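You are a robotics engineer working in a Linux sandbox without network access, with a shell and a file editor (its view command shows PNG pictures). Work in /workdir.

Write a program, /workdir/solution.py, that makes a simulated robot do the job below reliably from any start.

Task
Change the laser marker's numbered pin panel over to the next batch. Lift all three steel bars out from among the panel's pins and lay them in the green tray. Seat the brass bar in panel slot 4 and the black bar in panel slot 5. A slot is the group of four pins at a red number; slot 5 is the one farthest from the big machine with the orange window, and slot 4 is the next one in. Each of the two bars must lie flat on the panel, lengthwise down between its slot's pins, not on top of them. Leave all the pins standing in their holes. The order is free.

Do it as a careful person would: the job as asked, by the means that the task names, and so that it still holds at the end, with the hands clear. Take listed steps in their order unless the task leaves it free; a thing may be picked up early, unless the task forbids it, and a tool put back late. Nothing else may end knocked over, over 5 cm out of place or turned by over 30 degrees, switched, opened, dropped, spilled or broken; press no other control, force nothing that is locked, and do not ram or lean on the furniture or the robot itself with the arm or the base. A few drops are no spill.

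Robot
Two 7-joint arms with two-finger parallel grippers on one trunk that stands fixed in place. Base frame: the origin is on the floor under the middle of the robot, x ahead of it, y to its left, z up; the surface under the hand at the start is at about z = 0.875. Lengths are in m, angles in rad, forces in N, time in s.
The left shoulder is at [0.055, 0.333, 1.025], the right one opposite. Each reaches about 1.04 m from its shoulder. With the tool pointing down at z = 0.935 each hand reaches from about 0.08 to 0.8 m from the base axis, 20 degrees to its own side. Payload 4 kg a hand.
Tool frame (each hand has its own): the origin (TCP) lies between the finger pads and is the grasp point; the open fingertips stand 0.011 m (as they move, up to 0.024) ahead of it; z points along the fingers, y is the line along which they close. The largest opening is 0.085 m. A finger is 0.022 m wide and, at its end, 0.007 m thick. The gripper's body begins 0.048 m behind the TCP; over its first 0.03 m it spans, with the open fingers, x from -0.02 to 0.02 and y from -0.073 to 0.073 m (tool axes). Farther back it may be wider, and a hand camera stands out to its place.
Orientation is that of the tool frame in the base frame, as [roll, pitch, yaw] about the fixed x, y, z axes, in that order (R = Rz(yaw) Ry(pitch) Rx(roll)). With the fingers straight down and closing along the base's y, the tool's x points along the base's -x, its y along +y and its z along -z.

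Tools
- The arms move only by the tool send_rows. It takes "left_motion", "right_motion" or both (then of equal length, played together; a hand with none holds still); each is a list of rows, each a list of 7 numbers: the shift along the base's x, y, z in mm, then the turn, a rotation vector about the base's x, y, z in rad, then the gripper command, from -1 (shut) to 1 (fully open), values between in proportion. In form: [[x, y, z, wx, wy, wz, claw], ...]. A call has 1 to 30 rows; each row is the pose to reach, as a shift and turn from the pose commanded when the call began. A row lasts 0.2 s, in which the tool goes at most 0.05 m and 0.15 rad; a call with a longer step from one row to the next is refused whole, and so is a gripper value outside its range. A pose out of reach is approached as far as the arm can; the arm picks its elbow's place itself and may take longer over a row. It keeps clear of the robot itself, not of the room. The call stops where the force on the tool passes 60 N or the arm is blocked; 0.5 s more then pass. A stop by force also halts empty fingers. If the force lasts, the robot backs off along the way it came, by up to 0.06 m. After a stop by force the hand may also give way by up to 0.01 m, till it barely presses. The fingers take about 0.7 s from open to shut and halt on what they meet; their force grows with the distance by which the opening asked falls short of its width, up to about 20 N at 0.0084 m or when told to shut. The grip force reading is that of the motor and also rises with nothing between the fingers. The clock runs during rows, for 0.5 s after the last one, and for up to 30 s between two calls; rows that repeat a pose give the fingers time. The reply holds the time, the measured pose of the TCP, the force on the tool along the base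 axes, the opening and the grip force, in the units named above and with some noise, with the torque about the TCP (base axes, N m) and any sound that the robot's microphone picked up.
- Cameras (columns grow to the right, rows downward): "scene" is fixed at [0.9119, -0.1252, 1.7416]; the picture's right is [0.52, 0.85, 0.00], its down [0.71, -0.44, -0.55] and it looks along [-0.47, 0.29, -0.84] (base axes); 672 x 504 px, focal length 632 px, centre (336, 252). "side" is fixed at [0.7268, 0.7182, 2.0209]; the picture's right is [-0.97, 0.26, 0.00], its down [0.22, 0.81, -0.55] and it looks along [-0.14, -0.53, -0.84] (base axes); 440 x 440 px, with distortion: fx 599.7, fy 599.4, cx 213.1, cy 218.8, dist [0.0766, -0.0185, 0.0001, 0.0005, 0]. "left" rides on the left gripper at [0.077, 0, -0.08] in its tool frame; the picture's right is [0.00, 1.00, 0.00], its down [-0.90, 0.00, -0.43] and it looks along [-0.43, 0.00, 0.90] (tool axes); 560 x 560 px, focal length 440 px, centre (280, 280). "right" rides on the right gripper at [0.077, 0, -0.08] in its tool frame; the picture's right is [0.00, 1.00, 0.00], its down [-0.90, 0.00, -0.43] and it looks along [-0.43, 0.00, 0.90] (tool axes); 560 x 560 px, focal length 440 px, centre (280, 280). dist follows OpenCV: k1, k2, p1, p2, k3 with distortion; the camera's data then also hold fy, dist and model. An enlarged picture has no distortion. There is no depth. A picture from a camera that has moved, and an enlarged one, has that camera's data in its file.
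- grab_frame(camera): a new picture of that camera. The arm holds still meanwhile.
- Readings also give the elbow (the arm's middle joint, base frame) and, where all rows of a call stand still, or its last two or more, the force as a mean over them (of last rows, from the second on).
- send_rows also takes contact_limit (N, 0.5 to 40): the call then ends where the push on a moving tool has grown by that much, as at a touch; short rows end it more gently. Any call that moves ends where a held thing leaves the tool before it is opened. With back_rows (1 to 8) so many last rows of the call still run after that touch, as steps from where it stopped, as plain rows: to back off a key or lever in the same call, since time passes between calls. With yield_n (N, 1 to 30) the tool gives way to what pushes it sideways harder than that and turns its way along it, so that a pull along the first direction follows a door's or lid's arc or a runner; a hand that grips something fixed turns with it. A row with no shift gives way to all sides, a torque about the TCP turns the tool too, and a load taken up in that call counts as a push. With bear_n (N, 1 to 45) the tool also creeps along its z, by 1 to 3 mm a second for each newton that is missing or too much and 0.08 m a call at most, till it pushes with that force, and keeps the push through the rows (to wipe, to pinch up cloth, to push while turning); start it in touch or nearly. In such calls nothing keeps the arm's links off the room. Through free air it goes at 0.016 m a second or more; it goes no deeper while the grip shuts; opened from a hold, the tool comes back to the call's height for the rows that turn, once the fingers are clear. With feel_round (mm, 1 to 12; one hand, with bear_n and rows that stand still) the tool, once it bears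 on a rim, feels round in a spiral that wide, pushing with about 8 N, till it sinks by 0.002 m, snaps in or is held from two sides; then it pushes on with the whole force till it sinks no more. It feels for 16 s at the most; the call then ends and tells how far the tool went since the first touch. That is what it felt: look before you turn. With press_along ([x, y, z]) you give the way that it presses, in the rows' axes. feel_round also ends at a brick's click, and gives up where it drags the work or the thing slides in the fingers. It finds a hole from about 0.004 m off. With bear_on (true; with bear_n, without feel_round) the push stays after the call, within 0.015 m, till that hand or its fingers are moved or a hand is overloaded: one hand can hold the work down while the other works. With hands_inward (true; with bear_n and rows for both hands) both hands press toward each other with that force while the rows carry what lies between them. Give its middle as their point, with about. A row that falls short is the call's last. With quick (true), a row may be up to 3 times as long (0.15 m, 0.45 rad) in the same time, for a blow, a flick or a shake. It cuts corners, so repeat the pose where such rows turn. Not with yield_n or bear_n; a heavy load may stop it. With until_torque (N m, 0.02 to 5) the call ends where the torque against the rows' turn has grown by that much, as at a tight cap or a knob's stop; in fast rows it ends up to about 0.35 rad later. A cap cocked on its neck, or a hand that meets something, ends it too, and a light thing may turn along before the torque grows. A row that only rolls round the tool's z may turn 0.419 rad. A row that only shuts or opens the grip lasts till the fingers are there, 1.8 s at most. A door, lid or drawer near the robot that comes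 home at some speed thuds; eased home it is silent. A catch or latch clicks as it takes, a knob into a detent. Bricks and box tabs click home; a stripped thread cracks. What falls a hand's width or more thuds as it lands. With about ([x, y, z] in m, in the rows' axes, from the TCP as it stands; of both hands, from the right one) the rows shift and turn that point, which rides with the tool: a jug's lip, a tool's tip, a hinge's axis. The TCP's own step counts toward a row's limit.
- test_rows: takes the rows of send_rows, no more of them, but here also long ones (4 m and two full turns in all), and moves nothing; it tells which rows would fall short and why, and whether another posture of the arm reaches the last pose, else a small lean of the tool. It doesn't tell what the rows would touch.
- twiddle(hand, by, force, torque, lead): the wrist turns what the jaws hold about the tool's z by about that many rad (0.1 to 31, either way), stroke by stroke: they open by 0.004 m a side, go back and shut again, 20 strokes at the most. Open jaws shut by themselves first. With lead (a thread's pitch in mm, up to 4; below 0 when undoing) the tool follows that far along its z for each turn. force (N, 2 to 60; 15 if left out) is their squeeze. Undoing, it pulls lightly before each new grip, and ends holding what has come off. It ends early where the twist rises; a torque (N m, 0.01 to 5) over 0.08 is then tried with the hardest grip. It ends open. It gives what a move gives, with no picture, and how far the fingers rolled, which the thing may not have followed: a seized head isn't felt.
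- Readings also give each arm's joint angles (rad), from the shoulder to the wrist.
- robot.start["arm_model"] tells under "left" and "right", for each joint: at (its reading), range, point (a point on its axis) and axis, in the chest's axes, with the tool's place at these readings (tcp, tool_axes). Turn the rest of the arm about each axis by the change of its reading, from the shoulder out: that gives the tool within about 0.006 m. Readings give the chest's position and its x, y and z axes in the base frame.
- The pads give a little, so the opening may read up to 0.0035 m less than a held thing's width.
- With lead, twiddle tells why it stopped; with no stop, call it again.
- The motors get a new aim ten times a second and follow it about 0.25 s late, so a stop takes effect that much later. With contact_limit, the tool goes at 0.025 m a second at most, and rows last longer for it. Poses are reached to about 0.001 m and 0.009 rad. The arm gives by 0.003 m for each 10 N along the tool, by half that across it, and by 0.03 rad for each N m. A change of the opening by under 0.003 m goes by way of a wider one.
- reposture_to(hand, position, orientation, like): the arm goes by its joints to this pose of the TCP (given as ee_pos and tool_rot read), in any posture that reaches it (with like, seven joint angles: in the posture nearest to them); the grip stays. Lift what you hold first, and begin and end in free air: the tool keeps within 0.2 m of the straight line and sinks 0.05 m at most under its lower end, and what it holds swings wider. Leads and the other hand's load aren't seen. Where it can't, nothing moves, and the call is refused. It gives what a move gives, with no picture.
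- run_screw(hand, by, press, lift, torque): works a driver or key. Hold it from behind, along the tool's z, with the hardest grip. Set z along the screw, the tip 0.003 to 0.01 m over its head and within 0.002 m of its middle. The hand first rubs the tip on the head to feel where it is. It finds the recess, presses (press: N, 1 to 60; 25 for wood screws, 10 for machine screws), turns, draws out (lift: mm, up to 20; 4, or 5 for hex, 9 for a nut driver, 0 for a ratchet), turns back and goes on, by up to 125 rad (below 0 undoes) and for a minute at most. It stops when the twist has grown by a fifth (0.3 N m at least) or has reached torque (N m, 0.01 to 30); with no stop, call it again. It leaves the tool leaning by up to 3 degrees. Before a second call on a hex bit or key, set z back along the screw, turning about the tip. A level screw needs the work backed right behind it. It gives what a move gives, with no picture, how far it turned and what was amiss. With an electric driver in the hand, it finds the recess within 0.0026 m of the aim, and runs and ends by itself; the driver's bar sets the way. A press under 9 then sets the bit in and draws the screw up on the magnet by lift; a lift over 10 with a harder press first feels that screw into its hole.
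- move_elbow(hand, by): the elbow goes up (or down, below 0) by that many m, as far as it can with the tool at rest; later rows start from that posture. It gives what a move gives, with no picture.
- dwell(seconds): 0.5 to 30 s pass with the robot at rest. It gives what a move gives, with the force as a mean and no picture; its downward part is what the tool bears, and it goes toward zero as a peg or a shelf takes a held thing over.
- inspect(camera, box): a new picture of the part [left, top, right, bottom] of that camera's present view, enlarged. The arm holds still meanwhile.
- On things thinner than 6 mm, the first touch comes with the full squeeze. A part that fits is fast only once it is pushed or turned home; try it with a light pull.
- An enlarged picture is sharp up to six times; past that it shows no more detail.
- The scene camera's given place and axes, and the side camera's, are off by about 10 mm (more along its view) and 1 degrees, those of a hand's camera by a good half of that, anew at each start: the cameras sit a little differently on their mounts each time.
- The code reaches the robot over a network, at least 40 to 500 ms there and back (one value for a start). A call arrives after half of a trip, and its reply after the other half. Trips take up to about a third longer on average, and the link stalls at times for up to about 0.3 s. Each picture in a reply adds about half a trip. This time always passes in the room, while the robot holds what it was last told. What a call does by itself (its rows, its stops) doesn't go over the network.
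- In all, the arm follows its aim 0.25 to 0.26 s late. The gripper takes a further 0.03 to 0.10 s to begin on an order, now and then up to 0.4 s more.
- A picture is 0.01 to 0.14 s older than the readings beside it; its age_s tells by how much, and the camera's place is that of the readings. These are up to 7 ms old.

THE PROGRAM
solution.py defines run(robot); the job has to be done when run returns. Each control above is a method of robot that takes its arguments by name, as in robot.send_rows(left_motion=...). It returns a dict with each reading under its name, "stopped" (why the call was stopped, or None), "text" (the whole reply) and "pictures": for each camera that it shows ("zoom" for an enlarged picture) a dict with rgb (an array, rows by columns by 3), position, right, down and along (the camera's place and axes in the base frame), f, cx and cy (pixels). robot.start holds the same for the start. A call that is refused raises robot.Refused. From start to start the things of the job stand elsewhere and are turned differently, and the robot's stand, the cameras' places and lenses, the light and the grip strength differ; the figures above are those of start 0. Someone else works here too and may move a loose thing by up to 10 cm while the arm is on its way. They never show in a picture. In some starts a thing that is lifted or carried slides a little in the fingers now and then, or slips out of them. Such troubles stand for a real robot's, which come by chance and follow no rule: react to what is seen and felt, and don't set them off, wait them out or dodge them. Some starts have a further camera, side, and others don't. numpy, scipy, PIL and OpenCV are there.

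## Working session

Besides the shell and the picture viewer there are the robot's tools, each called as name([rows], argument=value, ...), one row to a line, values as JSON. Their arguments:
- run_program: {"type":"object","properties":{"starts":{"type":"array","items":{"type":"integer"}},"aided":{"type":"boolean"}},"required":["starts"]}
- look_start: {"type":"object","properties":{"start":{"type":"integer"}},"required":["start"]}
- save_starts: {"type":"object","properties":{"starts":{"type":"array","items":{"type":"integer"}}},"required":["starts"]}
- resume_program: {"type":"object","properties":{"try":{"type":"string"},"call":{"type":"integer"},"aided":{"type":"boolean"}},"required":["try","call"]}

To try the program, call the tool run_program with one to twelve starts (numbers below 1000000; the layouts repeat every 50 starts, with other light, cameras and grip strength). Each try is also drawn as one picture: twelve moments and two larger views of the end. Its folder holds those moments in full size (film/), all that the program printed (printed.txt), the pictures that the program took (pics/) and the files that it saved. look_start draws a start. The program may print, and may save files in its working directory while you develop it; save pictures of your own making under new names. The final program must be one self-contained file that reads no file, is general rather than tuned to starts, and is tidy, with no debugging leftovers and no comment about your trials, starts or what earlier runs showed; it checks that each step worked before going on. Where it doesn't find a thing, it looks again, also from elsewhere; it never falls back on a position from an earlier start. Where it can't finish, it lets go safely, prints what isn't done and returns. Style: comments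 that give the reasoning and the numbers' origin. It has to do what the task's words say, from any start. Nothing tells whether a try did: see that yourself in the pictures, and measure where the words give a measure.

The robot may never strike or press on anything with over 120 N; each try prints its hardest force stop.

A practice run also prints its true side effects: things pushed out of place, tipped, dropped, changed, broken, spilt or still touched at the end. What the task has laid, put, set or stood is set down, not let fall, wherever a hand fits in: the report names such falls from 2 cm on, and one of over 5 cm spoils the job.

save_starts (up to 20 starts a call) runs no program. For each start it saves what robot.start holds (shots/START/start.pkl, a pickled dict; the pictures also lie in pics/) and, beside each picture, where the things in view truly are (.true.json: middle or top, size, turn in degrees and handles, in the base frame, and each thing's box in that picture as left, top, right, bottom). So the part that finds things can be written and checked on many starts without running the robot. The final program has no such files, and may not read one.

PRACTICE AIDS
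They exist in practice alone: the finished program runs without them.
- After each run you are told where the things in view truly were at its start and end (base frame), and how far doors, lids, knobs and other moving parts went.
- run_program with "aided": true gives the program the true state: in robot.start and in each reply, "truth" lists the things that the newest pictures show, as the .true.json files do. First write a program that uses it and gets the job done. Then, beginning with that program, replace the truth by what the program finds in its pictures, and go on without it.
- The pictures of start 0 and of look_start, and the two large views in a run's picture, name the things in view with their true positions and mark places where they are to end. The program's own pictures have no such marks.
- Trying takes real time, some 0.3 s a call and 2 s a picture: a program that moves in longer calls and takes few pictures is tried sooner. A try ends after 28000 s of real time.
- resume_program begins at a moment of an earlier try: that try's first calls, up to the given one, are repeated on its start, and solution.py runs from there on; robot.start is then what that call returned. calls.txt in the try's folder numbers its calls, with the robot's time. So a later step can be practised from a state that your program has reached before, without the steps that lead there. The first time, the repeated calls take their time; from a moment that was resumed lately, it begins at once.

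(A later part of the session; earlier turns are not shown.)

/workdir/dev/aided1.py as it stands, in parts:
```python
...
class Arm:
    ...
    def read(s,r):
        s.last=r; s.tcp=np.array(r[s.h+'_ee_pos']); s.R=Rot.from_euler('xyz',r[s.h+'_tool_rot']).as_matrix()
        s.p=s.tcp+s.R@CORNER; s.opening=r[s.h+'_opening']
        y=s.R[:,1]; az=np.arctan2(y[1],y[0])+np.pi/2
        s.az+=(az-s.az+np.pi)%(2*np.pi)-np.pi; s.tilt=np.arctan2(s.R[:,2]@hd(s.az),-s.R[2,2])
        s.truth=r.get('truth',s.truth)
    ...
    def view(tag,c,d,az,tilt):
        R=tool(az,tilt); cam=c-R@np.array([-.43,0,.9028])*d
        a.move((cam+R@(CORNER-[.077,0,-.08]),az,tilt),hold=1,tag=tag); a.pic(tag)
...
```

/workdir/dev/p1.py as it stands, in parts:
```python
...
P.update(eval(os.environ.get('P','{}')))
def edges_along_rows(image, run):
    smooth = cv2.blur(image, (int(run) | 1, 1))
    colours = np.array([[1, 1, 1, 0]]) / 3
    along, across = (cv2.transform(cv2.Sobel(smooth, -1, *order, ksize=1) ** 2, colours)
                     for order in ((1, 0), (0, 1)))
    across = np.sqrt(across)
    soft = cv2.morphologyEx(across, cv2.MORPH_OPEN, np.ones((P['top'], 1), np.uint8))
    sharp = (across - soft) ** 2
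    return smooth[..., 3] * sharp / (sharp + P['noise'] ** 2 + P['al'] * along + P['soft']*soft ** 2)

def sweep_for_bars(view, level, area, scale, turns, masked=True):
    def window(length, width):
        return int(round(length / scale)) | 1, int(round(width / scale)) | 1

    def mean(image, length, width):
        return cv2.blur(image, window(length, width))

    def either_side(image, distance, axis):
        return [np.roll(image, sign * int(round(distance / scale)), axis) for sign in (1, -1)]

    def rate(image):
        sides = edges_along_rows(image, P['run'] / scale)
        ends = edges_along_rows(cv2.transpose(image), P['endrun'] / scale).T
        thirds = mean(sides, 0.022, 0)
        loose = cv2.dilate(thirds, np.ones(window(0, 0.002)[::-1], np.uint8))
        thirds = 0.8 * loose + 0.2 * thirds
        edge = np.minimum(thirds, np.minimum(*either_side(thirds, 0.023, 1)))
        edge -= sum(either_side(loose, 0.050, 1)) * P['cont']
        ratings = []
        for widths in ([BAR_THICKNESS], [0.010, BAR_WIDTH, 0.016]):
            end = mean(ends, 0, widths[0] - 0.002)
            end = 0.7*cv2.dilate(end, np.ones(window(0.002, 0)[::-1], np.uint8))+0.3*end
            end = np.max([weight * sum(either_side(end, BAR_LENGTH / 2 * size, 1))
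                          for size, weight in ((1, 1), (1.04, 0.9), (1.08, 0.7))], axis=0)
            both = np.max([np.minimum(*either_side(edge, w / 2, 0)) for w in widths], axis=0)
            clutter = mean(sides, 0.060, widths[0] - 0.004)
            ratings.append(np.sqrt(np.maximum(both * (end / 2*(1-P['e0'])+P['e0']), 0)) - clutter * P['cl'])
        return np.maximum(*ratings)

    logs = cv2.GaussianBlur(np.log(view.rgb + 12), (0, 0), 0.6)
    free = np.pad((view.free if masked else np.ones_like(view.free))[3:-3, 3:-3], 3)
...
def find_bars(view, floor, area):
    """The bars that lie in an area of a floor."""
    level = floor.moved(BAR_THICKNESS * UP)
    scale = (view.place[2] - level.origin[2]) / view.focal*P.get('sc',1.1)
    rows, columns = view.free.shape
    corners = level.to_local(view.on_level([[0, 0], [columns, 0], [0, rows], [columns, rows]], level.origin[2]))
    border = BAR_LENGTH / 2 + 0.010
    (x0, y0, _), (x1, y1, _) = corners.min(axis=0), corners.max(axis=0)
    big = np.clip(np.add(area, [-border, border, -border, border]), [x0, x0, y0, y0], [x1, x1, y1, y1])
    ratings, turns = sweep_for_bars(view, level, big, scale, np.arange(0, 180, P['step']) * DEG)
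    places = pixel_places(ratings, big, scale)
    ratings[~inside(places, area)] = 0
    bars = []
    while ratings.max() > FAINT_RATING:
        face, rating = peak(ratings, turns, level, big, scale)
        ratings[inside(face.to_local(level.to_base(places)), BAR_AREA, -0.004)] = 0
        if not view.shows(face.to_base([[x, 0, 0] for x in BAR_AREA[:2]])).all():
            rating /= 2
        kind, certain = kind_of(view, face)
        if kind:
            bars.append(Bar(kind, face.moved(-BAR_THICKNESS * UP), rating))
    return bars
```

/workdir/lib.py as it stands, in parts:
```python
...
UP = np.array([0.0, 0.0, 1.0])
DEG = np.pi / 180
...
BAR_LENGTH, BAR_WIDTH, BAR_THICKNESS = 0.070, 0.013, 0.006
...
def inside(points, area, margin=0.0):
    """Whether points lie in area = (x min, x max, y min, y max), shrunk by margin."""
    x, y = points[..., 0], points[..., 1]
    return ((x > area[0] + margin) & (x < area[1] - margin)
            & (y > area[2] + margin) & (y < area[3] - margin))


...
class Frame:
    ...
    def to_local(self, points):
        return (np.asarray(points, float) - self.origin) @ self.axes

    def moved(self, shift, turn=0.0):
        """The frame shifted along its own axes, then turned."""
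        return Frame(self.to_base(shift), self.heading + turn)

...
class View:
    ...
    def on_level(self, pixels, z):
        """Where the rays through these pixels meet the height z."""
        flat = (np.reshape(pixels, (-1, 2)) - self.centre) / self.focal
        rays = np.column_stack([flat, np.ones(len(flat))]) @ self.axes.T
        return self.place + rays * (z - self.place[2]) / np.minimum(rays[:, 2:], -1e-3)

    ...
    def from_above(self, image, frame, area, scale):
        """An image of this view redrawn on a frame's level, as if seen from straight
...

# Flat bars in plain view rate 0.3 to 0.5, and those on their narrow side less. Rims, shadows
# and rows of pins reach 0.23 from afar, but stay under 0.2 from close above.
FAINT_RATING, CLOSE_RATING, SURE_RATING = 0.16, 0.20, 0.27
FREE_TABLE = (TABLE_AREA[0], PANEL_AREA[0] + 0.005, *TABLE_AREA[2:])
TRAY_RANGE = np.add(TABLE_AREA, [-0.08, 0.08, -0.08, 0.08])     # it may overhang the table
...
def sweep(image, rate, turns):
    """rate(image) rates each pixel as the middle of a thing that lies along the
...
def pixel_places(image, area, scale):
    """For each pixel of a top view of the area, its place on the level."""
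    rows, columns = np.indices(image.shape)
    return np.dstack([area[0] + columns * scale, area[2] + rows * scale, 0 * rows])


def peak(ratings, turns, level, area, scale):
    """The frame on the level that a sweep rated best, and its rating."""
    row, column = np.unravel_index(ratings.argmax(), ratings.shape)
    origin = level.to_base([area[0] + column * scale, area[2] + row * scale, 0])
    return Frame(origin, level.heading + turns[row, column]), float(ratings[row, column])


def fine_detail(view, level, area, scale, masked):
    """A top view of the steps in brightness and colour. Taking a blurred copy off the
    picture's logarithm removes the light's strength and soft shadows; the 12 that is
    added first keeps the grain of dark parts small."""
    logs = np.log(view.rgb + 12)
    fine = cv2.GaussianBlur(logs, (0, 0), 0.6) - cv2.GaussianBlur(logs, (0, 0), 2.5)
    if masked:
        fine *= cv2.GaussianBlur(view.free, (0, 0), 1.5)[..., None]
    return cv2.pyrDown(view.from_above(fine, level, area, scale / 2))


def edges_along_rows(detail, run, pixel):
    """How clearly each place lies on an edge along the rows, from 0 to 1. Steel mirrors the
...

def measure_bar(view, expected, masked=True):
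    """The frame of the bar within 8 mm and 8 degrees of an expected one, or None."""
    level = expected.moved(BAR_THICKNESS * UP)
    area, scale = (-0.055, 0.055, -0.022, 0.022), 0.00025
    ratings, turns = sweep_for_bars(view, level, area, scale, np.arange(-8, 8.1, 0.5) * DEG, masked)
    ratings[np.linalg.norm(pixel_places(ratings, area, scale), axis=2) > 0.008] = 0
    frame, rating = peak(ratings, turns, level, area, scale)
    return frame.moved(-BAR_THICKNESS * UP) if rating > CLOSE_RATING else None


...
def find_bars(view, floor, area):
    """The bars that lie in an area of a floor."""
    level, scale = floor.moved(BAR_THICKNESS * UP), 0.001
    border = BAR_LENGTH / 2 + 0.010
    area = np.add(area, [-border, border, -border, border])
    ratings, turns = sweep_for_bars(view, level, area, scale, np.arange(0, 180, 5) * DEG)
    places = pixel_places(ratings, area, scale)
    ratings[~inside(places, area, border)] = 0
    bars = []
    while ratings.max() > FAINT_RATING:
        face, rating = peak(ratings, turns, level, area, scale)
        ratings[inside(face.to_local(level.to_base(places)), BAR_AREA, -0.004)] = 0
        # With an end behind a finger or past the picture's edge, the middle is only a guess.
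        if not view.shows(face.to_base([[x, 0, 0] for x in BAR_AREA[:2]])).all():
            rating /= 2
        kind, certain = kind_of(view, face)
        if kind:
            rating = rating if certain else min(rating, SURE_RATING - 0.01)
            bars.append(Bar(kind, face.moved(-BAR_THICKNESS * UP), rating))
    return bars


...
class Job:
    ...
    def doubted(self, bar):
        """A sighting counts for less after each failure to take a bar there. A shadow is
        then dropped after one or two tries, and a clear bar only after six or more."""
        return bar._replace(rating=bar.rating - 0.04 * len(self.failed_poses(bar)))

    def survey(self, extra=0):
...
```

View /workdir/m1.png

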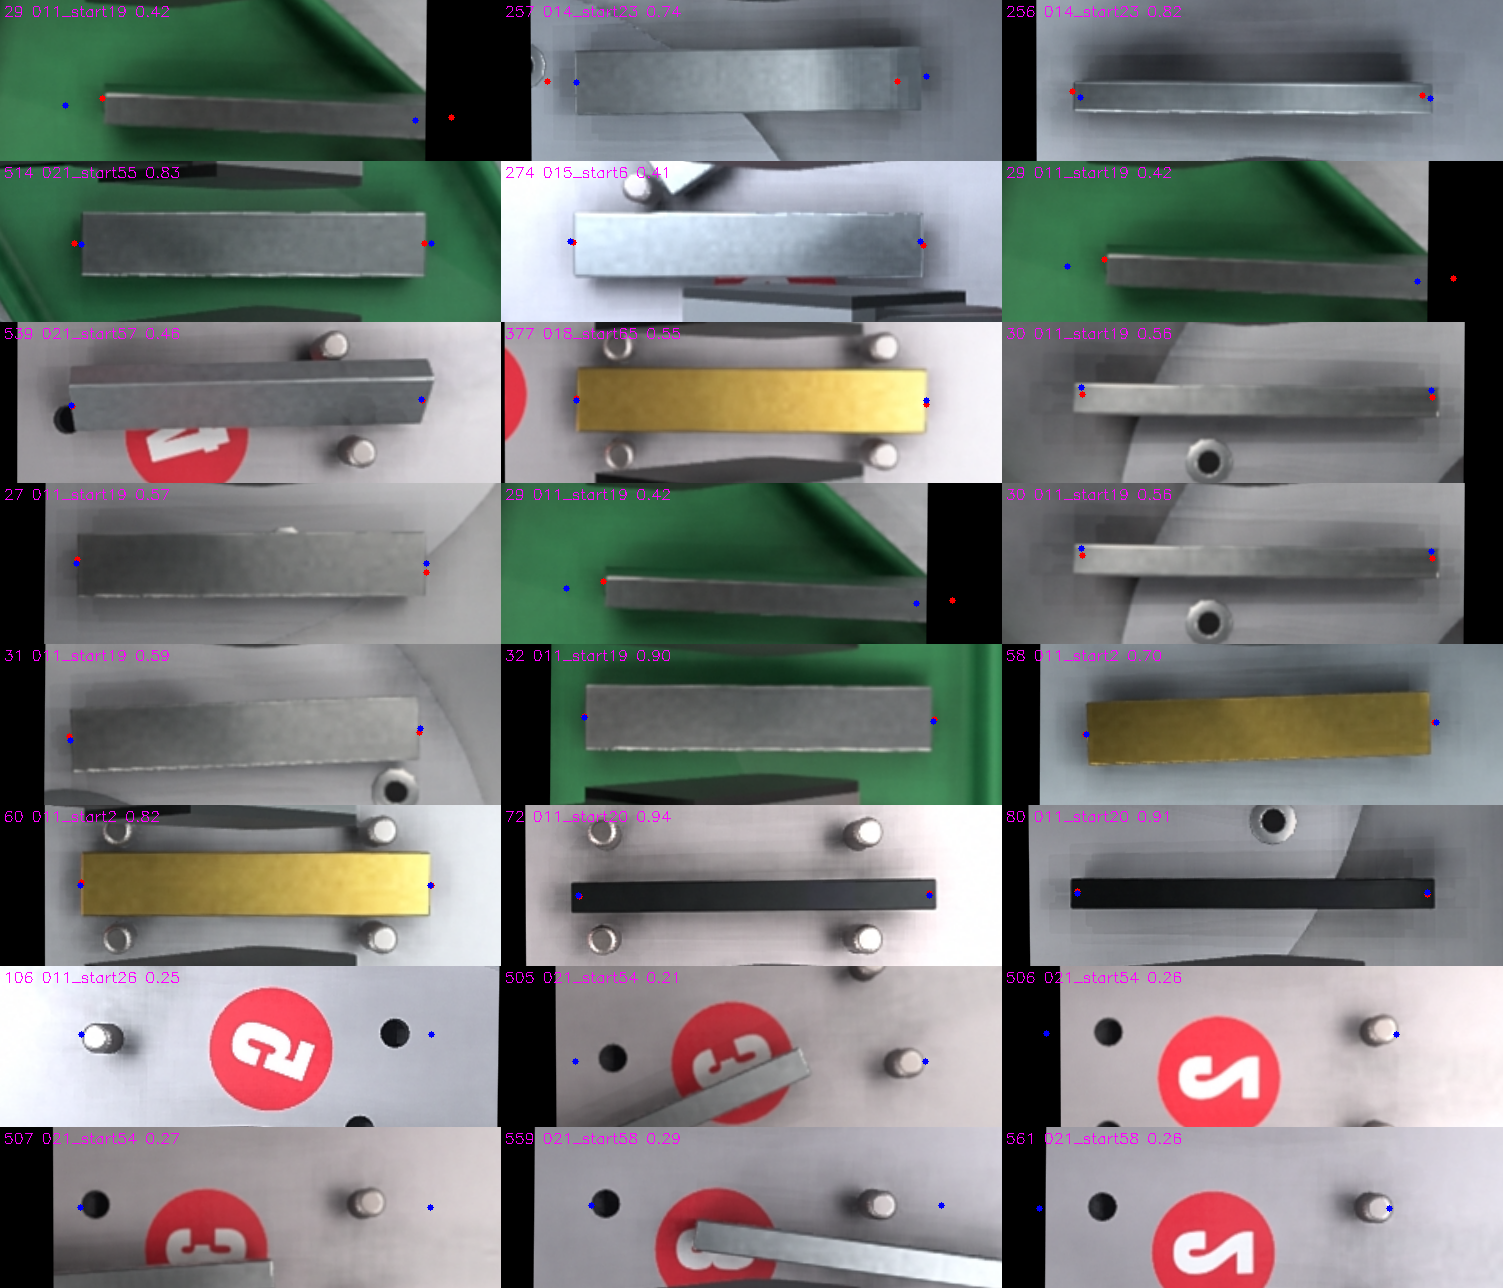

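```bash
cd /workdir && cp -r src dev/src_v4 && python - <<'E'
import re
p='src/40_things.py'; s=open(p).read()
s=s.replace('''# Flat bars in plain view rate 0.3 to 0.5, and those on their narrow side less. Rims, shadows
# and rows of pins reach 0.23 from afar, but stay under 0.2 from close above.
FAINT_RATING, CLOSE_RATING, SURE_RATING = 0.16, 0.20, 0.27
''','''# Bars in plain view rate 0.5 to 0.95. Shadows and rows of pins and holes reach 0.36 from
# afar, but stay under 0.3 from close above.
FAINT_RATING, CLOSE_RATING, SURE_RATING = 0.30, 0.35, 0.50
''')
a=s.index('def fine_detail'); b=s.index('def measure_bar')
s=s[:a]+'''def edges_along_rows(image, run):
    """How clearly each place lies on an edge along the rows, from 0 to 1. The image holds
    the colours' logarithms and how free the sight is. Steel mirrors the room and may be darker
    or lighter than its ground, so only the size of a step counts."""
    smooth = cv2.blur(image, (int(run) | 1, 1))     # a run of pixels averages the grain out
    mean_of_colours = np.array([[1, 1, 1, 0]]) / 3
    along, across = (cv2.transform(cv2.Sobel(smooth, -1, *order, ksize=1) ** 2, mean_of_colours)
                     for order in ((1, 0), (0, 1)))
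    # A slope that goes on for 7 pixels is a shadow's; an edge is what stands out of that.
    soft = cv2.morphologyEx(across, cv2.MORPH_OPEN, np.ones((7, 1), np.uint8))
    sharp = (np.sqrt(across) - np.sqrt(soft)) ** 2
    # A change of 1.8 % over two pixels counts half, so that grain stays below; so does a
    # step that runs 18 degrees askew, or that is no stronger than the slope round it.
    return smooth[..., 3] * sharp / (sharp + 0.018 ** 2 + 9 * along + soft)


def sweep_for_bars(view, level, area, scale, turns, masked=True):
    """Rate the places on a level as the middle of a bar's upper face: two long edges that
    end together, and an edge across at the ends. Seen aslant, or lying on its narrow
    side, a bar shows other widths than its own; lying higher, it looks longer.
    scale should be about what a camera pixel covers."""
    def window(length, width):
        return int(round(length / scale)) | 1, int(round(width / scale)) | 1

    def mean(image, length, width):
        return cv2.blur(image, window(length, width))

    def best_within(image, length, width):
        return cv2.dilate(image, np.ones(window(length, width)[::-1], np.uint8))

    def either_side(image, distance, axis):
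        return [np.roll(image, sign * int(round(distance / scale)), axis) for sign in (1, -1)]

    def rate(image):
        # The runs are shorter than a pin's width, and a third of a bar's thickness.
        sides = edges_along_rows(image, 0.005 / scale)
        ends = edges_along_rows(cv2.transpose(image), 0.002 / scale).T
        # Each third of an edge has to show, within 1 mm of its line and best right on it.
        thirds = mean(sides, 0.022, 0)
        loose = best_within(thirds, 0, 0.002)
        thirds = 0.8 * loose + 0.2 * thirds
        edge = np.minimum(thirds, np.minimum(*either_side(thirds, 0.023, 1)))
        # An edge that goes on 15 mm beyond the ends belongs to something longer.
        edge -= sum(either_side(loose, 0.050, 1)) / 2
        ratings = []
        for widths in ([BAR_THICKNESS], [0.010, BAR_WIDTH, 0.016]):
            both = np.max([np.minimum(*either_side(edge, w / 2, 0)) for w in widths], axis=0)
            end = mean(ends, 0, widths[0] - 0.002)
            end = 0.7 * best_within(end, 0.002, 0) + 0.3 * end
            # Lying 6 or 12 mm higher, a bar looks 4 or 8 % longer from 0.16 m; that is rarer.
            end = np.max([weight * sum(either_side(end, BAR_LENGTH / 2 * size, 1)) / 2
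                          for size, weight in ((1, 1), (1.04, 0.9), (1.08, 0.7))], axis=0)
            # Narrow ends hardly show, so the long edges alone give half of the rating.
            rating = np.sqrt(np.maximum(both * (0.25 + 0.75 * end), 0))
            # Between its edges a bar is plain.
            ratings.append(rating - mean(sides, 0.060, widths[0] - 0.004) / 2)
        return np.maximum(*ratings)

    # The logarithm removes the light's strength; adding 12 keeps the grain of dark parts small.
    logs = cv2.GaussianBlur(np.log(view.rgb + 12), (0, 0), 0.6)
    free = view.free if masked else np.ones_like(view.free)
    free = np.pad(free[3:-3, 3:-3], 3)              # the picture's border is no edge
    return sweep(view.from_above(np.dstack([logs, free]), level, area, scale), rate, turns)


'''+s[b:]
s=s.replace('''    level, scale = floor.moved(BAR_THICKNESS * UP), 0.001
    border = BAR_LENGTH / 2 + 0.010
    area = np.add(area, [-border, border, -border, border])
    ratings, turns = sweep_for_bars(view, level, area, scale, np.arange(0, 180, 5) * DEG)
    places = pixel_places(ratings, area, scale)
    ratings[~inside(places, area, border)] = 0
    bars = []
    while ratings.max() > FAINT_RATING:
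        face, rating = peak(ratings, turns, level, area, scale)
''','''    level = floor.moved(BAR_THICKNESS * UP)
    scale = 1.1 * (view.place[2] - level.origin[2]) / view.focal
    # Sweep as much as is in view of the area and of 45 mm round it, where ends may lie.
    corners = np.array(list(itertools.product((0, 1), repeat=2))) * view.free.shape[::-1]
    in_view = level.to_local(view.on_level(corners, level.origin[2]))[:, :2]
    swept = np.clip(np.add(area, [-0.045, 0.045, -0.045, 0.045]),
                    in_view.min(axis=0).repeat(2), in_view.max(axis=0).repeat(2))
    ratings, turns = sweep_for_bars(view, level, swept, scale, np.arange(0, 180, 4) * DEG)
    places = pixel_places(ratings, swept, scale)
    ratings[~inside(places, area)] = 0
    bars = []
    while ratings.max() > FAINT_RATING:
        face, rating = peak(ratings, turns, level, swept, scale)
''')
open(p,'w').write(s)
p='src/70_job.py'; s=open(p).read()
s=s.replace('''is
        then dropped after one or two tries, and a clear bar only after six or more."""
        return bar._replace(rating=bar.rating - 0.04 * len(''','''is
        then dropped after one try, and a clear bar only after four to ten."""
        return bar._replace(rating=bar.rating - 0.06 * len(''')
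open(p,'w').write(s)
E
grep -n "0.06 \* len" src/70_job.py; ./build.sh dev; awk 'length>100' lib.py; cd dev; time F=.3 python ev.py -
```

```text
116:        return bar._replace(rating=bar.rating - 0.06 * len(self.failed_poses(bar)))
flat 342 [0.24 0.44 0.58 0.69 0.81 0.91] wrong kind 1 err [1.07 2.09 8.91]
edge 39 [0.   0.17 0.42 0.49 0.57 0.8 ] wrong kind 0 err [2.37 5.51 7.32]
tilt 8 [0.6  0.6  0.61 0.65 0.78 0.83] wrong kind 0 err [1.56 2.99 3.59]
ghost 36 [0.36 0.36 0.35 0.33 0.33 0.33 0.32 0.32 0.32 0.32 0.32 0.32] 20th/50th [0.31]
edge 011_start19 steel (0.58, -0.02) [0.6  0.51 0.36 0.  ]
edge 011_start19 steel (0.59, -0.11) [0.7  0.66 0.57 0.44 0.23]
edge 011_start20 black (0.61, 0.01) [0.91 0.81 0.8  0.74]
edge 011_start20 black (0.71, 0.27) [0.82 0.74 0.67]
edge 011_start26 steel (0.68, 0.19) [0.49]
edge 012_start16 black (0.67, 0.3) [0.72]
edge 012_start23 steel (0.63, -0.06) [0.58 0.54 0.5  0.5  0.46]
edge 015_start8 steel (0.64, -0.02) [0.85 0.71 0.31]
edge 015_start8 steel (0.69, 0.21) [0.72]
edge 016_start6 steel (0.69, 0.13) [0.71 0.69 0.65 0.49 0.49]
edge 021_start54 steel (0.68, 0.11) [0.51 0.49 0.49 0.46]
edge 021_start58 steel (0.75, 0.18) [0.62 0.52 0.49]
tilt 011_start20 steel (0.45, 0.0) [0.84]
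tilt 012_start23 steel (0.48, -0.24) [0.79 0.76]
tilt 012_start23 steel (0.52, -0.16) [0.83 0.8  0.67 0.6 ]
tilt 012_start26 steel (0.76, 0.13) [0.62]
real	9m38.466s
user	16m31.191s
sys	2m9.804s
```

run_program(starts=[54,58,59,62,64,66,69,70])

```text
start 54: the program ran to its end; ended at 390 s after 136 calls; force stops 0; side effects: none; picture: runs/022_start54/film.png
truly, at the start (base frame, m): steel bar middle [0.69, 0.215, 0.965], turned 135.0 degrees; done tray top [0.621, -0.162, 0.88], turned -55.0 degrees; brass bar middle [0.474, 0.049, 0.878], turned 135.0 degrees; panel slot 4 top [0.687, 0.212, 0.962], turned 135.0 degrees; black aluminium bar middle [0.552, -0.007, 0.88], turned -34.0 degrees; panel slot 5 top [0.636, 0.262, 0.962], turned 135.0 degrees; steel bar middle [0.737, 0.161, 0.965], turned 135.0 degrees; steel bar middle [0.788, 0.111, 0.965], turned 135.0 degrees; gauge lever middle [0.321, 0.788, 1.07], turned to -0.0 degrees (shut 0.0, open 30.0); gauge plunger middle [0.356, 0.752, 1.012], slid to -0.0 (shut 0.0, open 0.014); degreaser spray trigger middle [0.197, 0.841, 1.1], turned to -0.0 degrees (shut 0.0, open 20.0); degreaser spray middle [0.216, 0.81, 1.01], turned -60.0 degrees; thickness gauge middle [0.339, 0.735, 0.98], turned 135.0 degrees; marked-parts tray middle [0.621, -0.162, 0.882], turned -55.0 degrees; glass cleaner spray trigger middle [0.146, 0.955, 1.1], turned to -0.0 degrees (shut 0.0, open 20.0); parts scale middle [0.495, 0.608, 0.884], turned 135.0 degrees
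truly, at the end (base frame, m): steel bar middle [0.655, -0.211, 0.882], turned 124.0 degrees; done tray top [0.62, -0.161, 0.88], turned -55.0 degrees; brass bar middle [0.688, 0.211, 0.965], turned 135.0 degrees; panel slot 4 top [0.687, 0.212, 0.962], turned 135.0 degrees; black aluminium bar middle [0.638, 0.262, 0.965], turned -45.0 degrees; panel slot 5 top [0.636, 0.262, 0.962], turned 135.0 degrees; steel bar middle [0.621, -0.161, 0.883], turned 140.0 degrees; steel bar middle [0.595, -0.125, 0.884], turned 155.0 degrees; gauge lever middle [0.321, 0.788, 1.07], turned to -0.0 degrees (shut 0.0, open 30.0); degreaser spray trigger middle [0.197, 0.841, 1.1], turned to -0.0 degrees (shut 0.0, open 20.0); gauge plunger middle [0.356, 0.752, 1.012], slid to -0.0 (shut 0.0, open 0.014); marked-parts tray middle [0.62, -0.161, 0.882], turned -55.0 degrees; degreaser spray middle [0.216, 0.81, 1.01], turned -60.0 degrees; thickness gauge middle [0.339, 0.735, 0.98], turned 135.0 degrees; station two button flap middle [0.754, -0.282, 0.893], turned to -0.0 degrees (shut 0.0, open 115.0); station two start button middle [0.759, -0.287, 0.891], slid to -0.0 (shut 0.0, open 0.004)
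truly, parts that move: gauge lever turns from 0 (shut) to 30 (open) degrees: -0 at the start, -0 to -0 on the way, -0 at the end; gauge plunger slides from 0 (shut) to 14 (open) mm: -0 at the start, -0 to -0 on the way, -0 at the end; degreaser spray trigger turns from 0 (shut) to 20 (open) degrees: -0 at the start, -0 to -0 on the way, -0 at the end; glass cleaner spray trigger turns from 0 (shut) to 20 (open) degrees: -0 at the start, -0 to -0 on the way, -0 at the end; station one button flap turns from 0 (shut) to 115 (open) degrees: -0 at the start, -0 to -0 on the way, -0 at the end; station one start button slides from 0 (shut) to 4 (open) mm: -0 at the start, -0 to -0 on the way, -0 at the end; station two button flap turns from 0 (shut) to 115 (open) degrees: -0 at the start, -0 to -0 on the way, -0 at the end; station two start button slides from 0 (shut) to 4 (open) mm: -0 at the start, -0 to -0 on the way, -0 at the end
Setback: stopped in row 12 (right hand): the held thing left the tool; the commanded pose is now the measured one
The panel is changed over.

start 58: the program ran to its end; ended at 804 s after 279 calls; force stops 0; side effects: none; picture: runs/022_start58/film.png
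truly, at the start (base frame, m): steel bar middle [0.725, 0.25, 0.965], turned 135.0 degrees; done tray top [0.453, -0.1, 0.88], turned -82.0 degrees; brass bar middle [0.509, 0.085, 0.878], turned 135.0 degrees; panel slot 4 top [0.722, 0.247, 0.962], turned 135.0 degrees; black aluminium bar middle [0.597, 0.033, 0.88], turned 143.0 degrees; panel slot 5 top [0.672, 0.298, 0.962], turned 135.0 degrees; steel bar middle [0.773, 0.196, 0.965], turned 135.0 degrees; steel bar middle [0.823, 0.146, 0.965], turned 135.0 degrees; marked-parts tray middle [0.453, -0.1, 0.882], turned -82.0 degrees; locating pin middle [0.646, 0.287, 0.963], turned 135.0 degrees; locating pin middle [0.661, 0.272, 0.963], turned 135.0 degrees; locating pin middle [0.696, 0.236, 0.963], turned 135.0 degrees
truly, at the end (base frame, m): steel bar middle [0.442, -0.149, 0.883], turned 22.0 degrees; done tray top [0.453, -0.1, 0.88], turned -82.0 degrees; brass bar middle [0.722, 0.248, 0.965], turned -46.0 degrees; panel slot 4 top [0.722, 0.247, 0.962], turned 135.0 degrees; black aluminium bar middle [0.671, 0.298, 0.965], turned 135.0 degrees; panel slot 5 top [0.672, 0.298, 0.962], turned 135.0 degrees; steel bar middle [0.453, -0.102, 0.883], turned -142.0 degrees; steel bar middle [0.447, -0.058, 0.884], turned 68.0 degrees; marked-parts tray middle [0.453, -0.1, 0.882], turned -82.0 degrees; gauge lever middle [0.356, 0.823, 1.07], turned to -0.0 degrees (shut 0.0, open 30.0); gauge plunger middle [0.392, 0.788, 1.012], slid to -0.0 (shut 0.0, open 0.014); degreaser spray middle [0.251, 0.845, 1.01], turned -60.0 degrees; thickness gauge middle [0.375, 0.771, 0.98], turned 135.0 degrees; station three button flap middle [0.613, -0.423, 0.893], turned to -0.0 degrees (shut 0.0, open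 115.0); station three start button middle [0.618, -0.428, 0.891], slid to -0.0 (shut 0.0, open 0.004); parts scale middle [0.53, 0.643, 0.884], turned 135.0 degrees
truly, parts that move: gauge lever turns from 0 (shut) to 30 (open) degrees: -0 at the start, -0 to -0 on the way, -0 at the end; gauge plunger slides from 0 (shut) to 14 (open) mm: -0 at the start, -0 to -0 on the way, -0 at the end; station one button flap turns from 0 (shut) to 115 (open) degrees: -0 at the start, -0 to -0 on the way, -0 at the end; station one start button slides from 0 (shut) to 4 (open) mm: -0 at the start, -0 to -0 on the way, -0 at the end; station three button flap turns from 0 (shut) to 115 (open) degrees: -0 at the start, -0 to -0 on the way, -0 at the end; station three start button slides from 0 (shut) to 4 (open) mm: -0 at the start, -0 to -0 on the way, -0 at the end; station two button flap turns from 0 (shut) to 115 (open) degrees: -0 at the start, -0 to -0 on the way, -0 at the end; station two start button slides from 0 (shut) to 4 (open) mm: -0 at the start, -0 to -0 on the way, -0 at the end
Setback: stopped in row 11 (right hand): the held thing left the tool; the commanded pose is now the measured one
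Setback: stopped in row 16 (right hand): the held thing left the tool; the commanded pose is now the measured one
Setback: stopped in row 7 (right hand): the held thing left the tool; the commanded pose is now the measured one
Setback: stopped in row 11 (right hand): the held thing left the tool; the commanded pose is now the measured one
Setback: stopped in row 10 (right hand): the held thing left the tool; the commanded pose is now the measured one
The panel is changed over.

start 59: the program ran to its end; ended at 1243 s after 327 calls; force stops 0; side effects: none; picture: runs/022_start59/film.png
truly, at the start (base frame, m): steel bar middle [0.69, 0.215, 0.965], turned 135.0 degrees; done tray top [0.355, -0.078, 0.88], turned -175.0 degrees; brass bar middle [0.474, 0.049, 0.878], turned 135.0 degrees; panel slot 4 top [0.687, 0.212, 0.962], turned 135.0 degrees; black aluminium bar middle [0.544, -0.021, 0.88], turned 135.0 degrees; panel slot 5 top [0.636, 0.262, 0.962], turned 135.0 degrees; steel bar middle [0.737, 0.161, 0.965], turned 135.0 degrees; steel bar middle [0.788, 0.111, 0.965], turned 135.0 degrees; marked-parts tray middle [0.355, -0.078, 0.882], turned -175.0 degrees; locating pin middle [0.61, 0.251, 0.963], turned 135.0 degrees; locating pin middle [0.625, 0.236, 0.963], turned 135.0 degrees; locating pin middle [0.647, 0.288, 0.963], turned 135.0 degrees; locating pin middle [0.661, 0.201, 0.963], turned 135.0 degrees; locating pin middle [0.662, 0.273, 0.963], turned 135.0 degrees; locating pin middle [0.676, 0.186, 0.963], turned 135.0 degrees
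truly, at the end (base frame, m): steel bar middle [0.396, -0.045, 0.889], turned 24.0 degrees; done tray top [0.355, -0.078, 0.88], turned -175.0 degrees; brass bar middle [0.687, 0.212, 0.965], turned 135.0 degrees; panel slot 4 top [0.687, 0.212, 0.962], turned 135.0 degrees; black aluminium bar middle [0.637, 0.263, 0.965], turned 135.0 degrees; panel slot 5 top [0.636, 0.262, 0.962], turned 135.0 degrees; steel bar middle [0.351, -0.077, 0.883], turned -145.0 degrees; steel bar middle [0.394, -0.074, 0.884], turned -156.0 degrees; degreaser spray middle [0.216, 0.81, 1.01], turned -60.0 degrees; thickness gauge middle [0.339, 0.735, 0.98], turned 135.0 degrees; station three button flap middle [0.577, -0.459, 0.893], turned to -0.0 degrees (shut 0.0, open 115.0); marked-parts tray middle [0.355, -0.078, 0.882], turned -175.0 degrees; station three start button middle [0.583, -0.464, 0.891], slid to -0.0 (shut 0.0, open 0.004); station two button flap middle [0.754, -0.282, 0.893], turned to -0.0 degrees (shut 0.0, open 115.0); station two start button middle [0.759, -0.287, 0.891], slid to -0.0 (shut 0.0, open 0.004); parts scale middle [0.495, 0.608, 0.884], turned 135.0 degrees
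truly, parts that move: station three button flap turns from 0 (shut) to 115 (open) degrees: -0 at the start, -0 to -0 on the way, -0 at the end; station three start button slides from 0 (shut) to 4 (open) mm: -0 at the start, -0 to -0 on the way, -0 at the end; station two button flap turns from 0 (shut) to 115 (open) degrees: -0 at the start, -0 to -0 on the way, -0 at the end; station two start button slides from 0 (shut) to 4 (open) mm: -0 at the start, -0 to -0 on the way, -0 at the end; station three upper jaw slides from 0 (shut) to 4 (open) mm: -0 at the start, -0 to -0 on the way, -0 at the end
Setback: stopped in row 1 (right hand): the held thing left the tool; the commanded pose is now the measured one
Setback: stopped in row 1 (right hand): the held thing left the tool; the commanded pose is now the measured one
Setback: stopped in row 11 (right hand): the held thing left the tool; the commanded pose is now the measured one
Setback: the bar or the tray is no longer where it was
Not done: 1 of the steel bars could not be laid in the tray.

start 62: the program ran to its end; ended at 302 s after 113 calls; force stops 0; side effects: none; picture: runs/022_start62/film.png
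truly, at the start (base frame, m): steel bar middle [0.725, 0.25, 0.965], turned 135.0 degrees; done tray top [0.411, 0.032, 0.88], turned -61.0 degrees; brass bar middle [0.509, 0.085, 0.878], turned 135.0 degrees; panel slot 4 top [0.722, 0.247, 0.962], turned 135.0 degrees; black aluminium bar middle [0.58, 0.014, 0.88], turned 135.0 degrees; panel slot 5 top [0.672, 0.298, 0.962], turned 135.0 degrees; steel bar middle [0.773, 0.196, 0.965], turned 135.0 degrees; steel bar middle [0.823, 0.146, 0.965], turned 135.0 degrees; marked-parts tray middle [0.411, 0.032, 0.882], turned -61.0 degrees; locating pin middle [0.646, 0.287, 0.963], turned 135.0 degrees; locating pin middle [0.661, 0.272, 0.963], turned 135.0 degrees; locating pin middle [0.683, 0.324, 0.963], turned 135.0 degrees; locating pin middle [0.696, 0.236, 0.963], turned 135.0 degrees; locating pin middle [0.698, 0.309, 0.963], turned 135.0 degrees; locating pin middle [0.711, 0.221, 0.963], turned 135.0 degrees; locating pin middle [0.733, 0.273, 0.963], turned 135.0 degrees
truly, at the end (base frame, m): steel bar middle [0.385, 0.037, 0.883], turned -135.0 degrees; done tray top [0.411, 0.032, 0.88], turned -60.0 degrees; brass bar middle [0.721, 0.247, 0.965], turned 135.0 degrees; panel slot 4 top [0.722, 0.247, 0.962], turned 135.0 degrees; black aluminium bar middle [0.673, 0.299, 0.965], turned 135.0 degrees; panel slot 5 top [0.672, 0.298, 0.962], turned 135.0 degrees; steel bar middle [0.396, 0.077, 0.883], turned -135.0 degrees; steel bar middle [0.432, -0.006, 0.884], turned 180.0 degrees; gauge lever middle [0.356, 0.823, 1.07], turned to -0.0 degrees (shut 0.0, open 30.0); degreaser spray trigger middle [0.233, 0.877, 1.1], turned to -0.0 degrees (shut 0.0, open 20.0); gauge plunger middle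 [0.392, 0.788, 1.012], slid to -0.0 (shut 0.0, open 0.014); marked-parts tray middle [0.411, 0.032, 0.882], turned -60.0 degrees; degreaser spray middle [0.251, 0.845, 1.01], turned -60.0 degrees; thickness gauge middle [0.375, 0.771, 0.98], turned 135.0 degrees; parts scale middle [0.53, 0.643, 0.884], turned 135.0 degrees; glass cleaner spray middle [0.191, 0.955, 1.01], turned -75.0 degrees
truly, parts that move: gauge lever turns from 0 (shut) to 30 (open) degrees: -0 at the start, -0 to -0 on the way, -0 at the end; gauge plunger slides from 0 (shut) to 14 (open) mm: -0 at the start, -0 to -0 on the way, -0 at the end; station two button flap turns from 0 (shut) to 115 (open) degrees: -0 at the start, -0 to -0 on the way, -0 at the end; degreaser spray trigger turns from 0 (shut) to 20 (open) degrees: -0 at the start, -0 to -0 on the way, -0 at the end
The panel is changed over.

start 64: the program ran to its end; ended at 272 s after 110 calls; force stops 0; side effects: none; picture: runs/022_start64/film.png
truly, at the start (base frame, m): steel bar middle [0.725, 0.179, 0.965], turned 135.0 degrees; done tray top [0.65, -0.185, 0.88], turned -33.0 degrees; brass bar middle [0.509, 0.014, 0.878], turned 135.0 degrees; panel slot 4 top [0.722, 0.176, 0.962], turned 135.0 degrees; black aluminium bar middle [0.58, -0.057, 0.88], turned 135.0 degrees; panel slot 5 top [0.672, 0.227, 0.962], turned 135.0 degrees; steel bar middle [0.773, 0.126, 0.965], turned 135.0 degrees; steel bar middle [0.823, 0.075, 0.965], turned 135.0 degrees; marked-parts tray middle [0.65, -0.185, 0.882], turned -33.0 degrees; locating pin middle [0.646, 0.216, 0.963], turned 135.0 degrees; locating pin middle [0.661, 0.201, 0.963], turned 135.0 degrees; locating pin middle [0.683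, 0.253, 0.963], turned 135.0 degrees
truly, at the end (base frame, m): steel bar middle [0.616, -0.162, 0.884], turned 147.0 degrees; done tray top [0.65, -0.184, 0.88], turned -33.0 degrees; brass bar middle [0.722, 0.176, 0.965], turned 135.0 degrees; panel slot 4 top [0.722, 0.176, 0.962], turned 135.0 degrees; black aluminium bar middle [0.674, 0.228, 0.965], turned 135.0 degrees; panel slot 5 top [0.672, 0.227, 0.962], turned 135.0 degrees; steel bar middle [0.654, -0.189, 0.883], turned 147.0 degrees; steel bar middle [0.69, -0.211, 0.883], turned 147.0 degrees; gauge plunger middle [0.392, 0.717, 1.012], slid to -0.0 (shut 0.0, open 0.014); degreaser spray middle [0.251, 0.774, 1.01], turned -60.0 degrees; thickness gauge middle [0.375, 0.7, 0.98], turned 135.0 degrees; marked-parts tray middle [0.65, -0.184, 0.882], turned -33.0 degrees; glass cleaner spray middle [0.191, 0.884, 1.01], turned -75.0 degrees; parts scale middle [0.53, 0.573, 0.884], turned 135.0 degrees; station two button flap middle [0.79, -0.317, 0.893], turned to -0.0 degrees (shut 0.0, open 115.0)
truly, parts that move: degreaser spray trigger turns from 0 (shut) to 20 (open) degrees: -0 at the start, -0 to -0 on the way, -0 at the end; gauge plunger slides from 0 (shut) to 14 (open) mm: -0 at the start, -0 to -0 on the way, -0 at the end; station two button flap turns from 0 (shut) to 115 (open) degrees: -0 at the start, -0 to -0 on the way, -0 at the end; station two start button slides from 0 (shut) to 4 (open) mm: -0 at the start, -0 to -0 on the way, -0 at the end; station one button flap turns from 0 (shut) to 115 (open) degrees: -0 at the start, -0 to -0 on the way, -0 at the end
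The panel is changed over.

start 66: the program ran to its end; ended at 321 s after 114 calls; force stops 0; side effects: none; picture: runs/022_start66/film.png
truly, at the start (base frame, m): steel bar middle [0.725, 0.25, 0.965], turned 135.0 degrees; done tray top [0.394, -0.005, 0.879], turned 80.0 degrees; brass bar middle [0.509, 0.085, 0.878], turned 135.0 degrees; panel slot 4 top [0.722, 0.247, 0.962], turned 135.0 degrees; black aluminium bar middle [0.58, 0.014, 0.88], turned 135.0 degrees; panel slot 5 top [0.672, 0.298, 0.962], turned 135.0 degrees; steel bar middle [0.773, 0.196, 0.965], turned 135.0 degrees; steel bar middle [0.823, 0.146, 0.965], turned 135.0 degrees; marked-parts tray middle [0.394, -0.005, 0.881], turned 80.0 degrees; locating pin middle [0.646, 0.287, 0.963], turned 135.0 degrees; locating pin middle [0.661, 0.272, 0.963], turned 135.0 degrees; locating pin middle [0.683, 0.324, 0.963], turned 135.0 degrees; locating pin middle [0.698, 0.309, 0.963], turned 135.0 degrees; locating pin middle [0.696, 0.236, 0.963], turned 135.0 degrees; locating pin middle [0.711, 0.221, 0.963], turned 135.0 degrees; locating pin middle [0.733, 0.273, 0.963], turned 135.0 degrees
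truly, at the end (base frame, m): steel bar middle [0.401, 0.04, 0.882], turned -131.0 degrees; done tray top [0.394, -0.005, 0.879], turned 80.0 degrees; brass bar middle [0.722, 0.247, 0.965], turned 135.0 degrees; panel slot 4 top [0.722, 0.247, 0.962], turned 135.0 degrees; black aluminium bar middle [0.672, 0.298, 0.965], turned 135.0 degrees; panel slot 5 top [0.672, 0.298, 0.962], turned 135.0 degrees; steel bar middle [0.393, -0.005, 0.882], turned -130.0 degrees; steel bar middle [0.385, -0.049, 0.882], turned -131.0 degrees; gauge lever middle [0.356, 0.823, 1.07], turned to -0.0 degrees (shut 0.0, open 30.0); marked-parts tray middle [0.394, -0.005, 0.881], turned 80.0 degrees; gauge plunger middle [0.392, 0.788, 1.012], slid to -0.0 (shut 0.0, open 0.014); degreaser spray middle [0.251, 0.845, 1.01], turned -60.0 degrees; thickness gauge middle [0.375, 0.771, 0.98], turned 135.0 degrees; station three button flap middle [0.613, -0.423, 0.893], turned to -0.0 degrees (shut 0.0, open 115.0); station three start button middle [0.618, -0.428, 0.891], slid to -0.0 (shut 0.0, open 0.004); parts scale middle [0.53, 0.643, 0.884], turned 135.0 degrees
truly, parts that move: gauge lever turns from 0 (shut) to 30 (open) degrees: -0 at the start, -0 to -0 on the way, -0 at the end; gauge plunger slides from 0 (shut) to 14 (open) mm: -0 at the start, -0 to -0 on the way, -0 at the end; station three button flap turns from 0 (shut) to 115 (open) degrees: -0 at the start, -0 to -0 on the way, -0 at the end; station three start button slides from 0 (shut) to 4 (open) mm: -0 at the start, -0 to -0 on the way, -0 at the end
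The panel is changed over.

start 69: the program ran to its end; ended at 284 s after 112 calls; force stops 0; side effects: none; picture: runs/022_start69/film.png
truly, at the start (base frame, m): steel bar middle [0.69, 0.215, 0.965], turned 135.0 degrees; done tray top [0.633, -0.109, 0.88], turned -138.0 degrees; brass bar middle [0.474, 0.049, 0.878], turned 135.0 degrees; panel slot 4 top [0.687, 0.212, 0.962], turned 135.0 degrees; black aluminium bar middle [0.521, -0.036, 0.88], turned -178.0 degrees; panel slot 5 top [0.636, 0.262, 0.962], turned 135.0 degrees; steel bar middle [0.737, 0.161, 0.965], turned 135.0 degrees; steel bar middle [0.788, 0.111, 0.965], turned 135.0 degrees; locating pin middle [0.61, 0.251, 0.963], turned 135.0 degrees; locating pin middle [0.625, 0.236, 0.963], turned 135.0 degrees; locating pin middle [0.647, 0.288, 0.963], turned 135.0 degrees; locating pin middle [0.662, 0.273, 0.963], turned 135.0 degrees; marked-parts tray middle [0.633, -0.109, 0.882], turned -138.0 degrees; locating pin middle [0.661, 0.201, 0.963], turned 135.0 degrees; locating pin middle [0.676, 0.186, 0.963], turned 135.0 degrees; locating pin middle [0.698, 0.238, 0.963], turned 135.0 degrees
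truly, at the end (base frame, m): steel bar middle [0.633, -0.11, 0.883], turned -168.0 degrees; done tray top [0.633, -0.109, 0.88], turned -138.0 degrees; brass bar middle [0.687, 0.213, 0.965], turned 135.0 degrees; panel slot 4 top [0.687, 0.212, 0.962], turned 135.0 degrees; black aluminium bar middle [0.637, 0.262, 0.965], turned 135.0 degrees; panel slot 5 top [0.636, 0.262, 0.962], turned 135.0 degrees; steel bar middle [0.6, -0.142, 0.884], turned 42.0 degrees; steel bar middle [0.667, -0.077, 0.883], turned 177.0 degrees; gauge lever middle [0.321, 0.788, 1.07], turned to -0.0 degrees (shut 0.0, open 30.0); gauge plunger middle [0.356, 0.752, 1.012], slid to -0.0 (shut 0.0, open 0.014); degreaser spray middle [0.216, 0.81, 1.01], turned -60.0 degrees; thickness gauge middle [0.339, 0.735, 0.98], turned 135.0 degrees; marked-parts tray middle [0.633, -0.109, 0.882], turned -138.0 degrees; parts scale middle [0.495, 0.608, 0.884], turned 135.0 degrees; glass cleaner spray middle [0.156, 0.919, 1.01], turned -75.0 degrees; parts scale tare button middle [0.517, 0.708, 0.894], slid to -0.0 (shut 0.0, open 0.002)
truly, parts that move: gauge lever turns from 0 (shut) to 30 (open) degrees: -0 at the start, -0 to -0 on the way, -0 at the end; gauge plunger slides from 0 (shut) to 14 (open) mm: -0 at the start, -0 to -0 on the way, -0 at the end; parts scale tare button slides from 0 (shut) to 2 (open) mm: -0 at the start, -0 to -0 on the way, -0 at the end; station two button flap turns from 0 (shut) to 115 (open) degrees: -0 at the start, -0 to -0 on the way, -0 at the end; station two start button slides from 0 (shut) to 4 (open) mm: -0 at the start, -0 to -0 on the way, -0 at the end
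The panel is changed over.

start 70: the program ran to its end; ended at 275 s after 112 calls; force stops 0; side effects: none; picture: runs/022_start70/film.png
truly, at the start (base frame, m): steel bar middle [0.76, 0.215, 0.965], turned 135.0 degrees; done tray top [0.419, -0.046, 0.879], turned -105.0 degrees; brass bar middle [0.544, 0.049, 0.878], turned 135.0 degrees; panel slot 4 top [0.758, 0.212, 0.962], turned 135.0 degrees; black aluminium bar middle [0.615, -0.021, 0.88], turned 135.0 degrees; panel slot 5 top [0.707, 0.262, 0.962], turned 135.0 degrees; steel bar middle [0.808, 0.161, 0.965], turned 135.0 degrees; steel bar middle [0.859, 0.111, 0.965], turned 135.0 degrees; marked-parts tray middle [0.419, -0.046, 0.881], turned -105.0 degrees; locating pin middle [0.681, 0.251, 0.963], turned 135.0 degrees; locating pin middle [0.696, 0.236, 0.963], turned 135.0 degrees; locating pin middle [0.718, 0.288, 0.963], turned 135.0 degrees; locating pin middle [0.733, 0.273, 0.963], turned 135.0 degrees; locating pin middle [0.732, 0.201, 0.963], turned 135.0 degrees
truly, at the end (base frame, m): steel bar middle [0.412, -0.076, 0.882], turned -135.0 degrees; done tray top [0.419, -0.046, 0.879], turned -105.0 degrees; brass bar middle [0.757, 0.213, 0.965], turned 135.0 degrees; panel slot 4 top [0.758, 0.212, 0.962], turned 135.0 degrees; black aluminium bar middle [0.708, 0.263, 0.965], turned 135.0 degrees; panel slot 5 top [0.707, 0.262, 0.962], turned 135.0 degrees; steel bar middle [0.436, 0.011, 0.882], turned 60.0 degrees; steel bar middle [0.425, -0.034, 0.882], turned 60.0 degrees; gauge lever middle [0.391, 0.788, 1.07], turned to -0.0 degrees (shut 0.0, open 30.0); marked-parts tray middle [0.419, -0.046, 0.881], turned -105.0 degrees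; gauge plunger middle [0.427, 0.752, 1.012], slid to -0.0 (shut 0.0, open 0.014); degreaser spray middle [0.286, 0.81, 1.01], turned -60.0 degrees; thickness gauge middle [0.41, 0.735, 0.98], turned 135.0 degrees; glass cleaner spray middle [0.226, 0.919, 1.01], turned -75.0 degrees; station two button flap middle [0.825, -0.282, 0.893], turned to -0.0 degrees (shut 0.0, open 115.0); parts scale middle [0.566, 0.608, 0.884], turned 135.0 degrees
truly, parts that move: gauge lever turns from 0 (shut) to 30 (open) degrees: -0 at the start, -0 to -0 on the way, -0 at the end; gauge plunger slides from 0 (shut) to 14 (open) mm: -0 at the start, -0 to -0 on the way, -0 at the end; station two button flap turns from 0 (shut) to 115 (open) degrees: -0 at the start, -0 to -0 on the way, -0 at the end
The panel is changed over.
```

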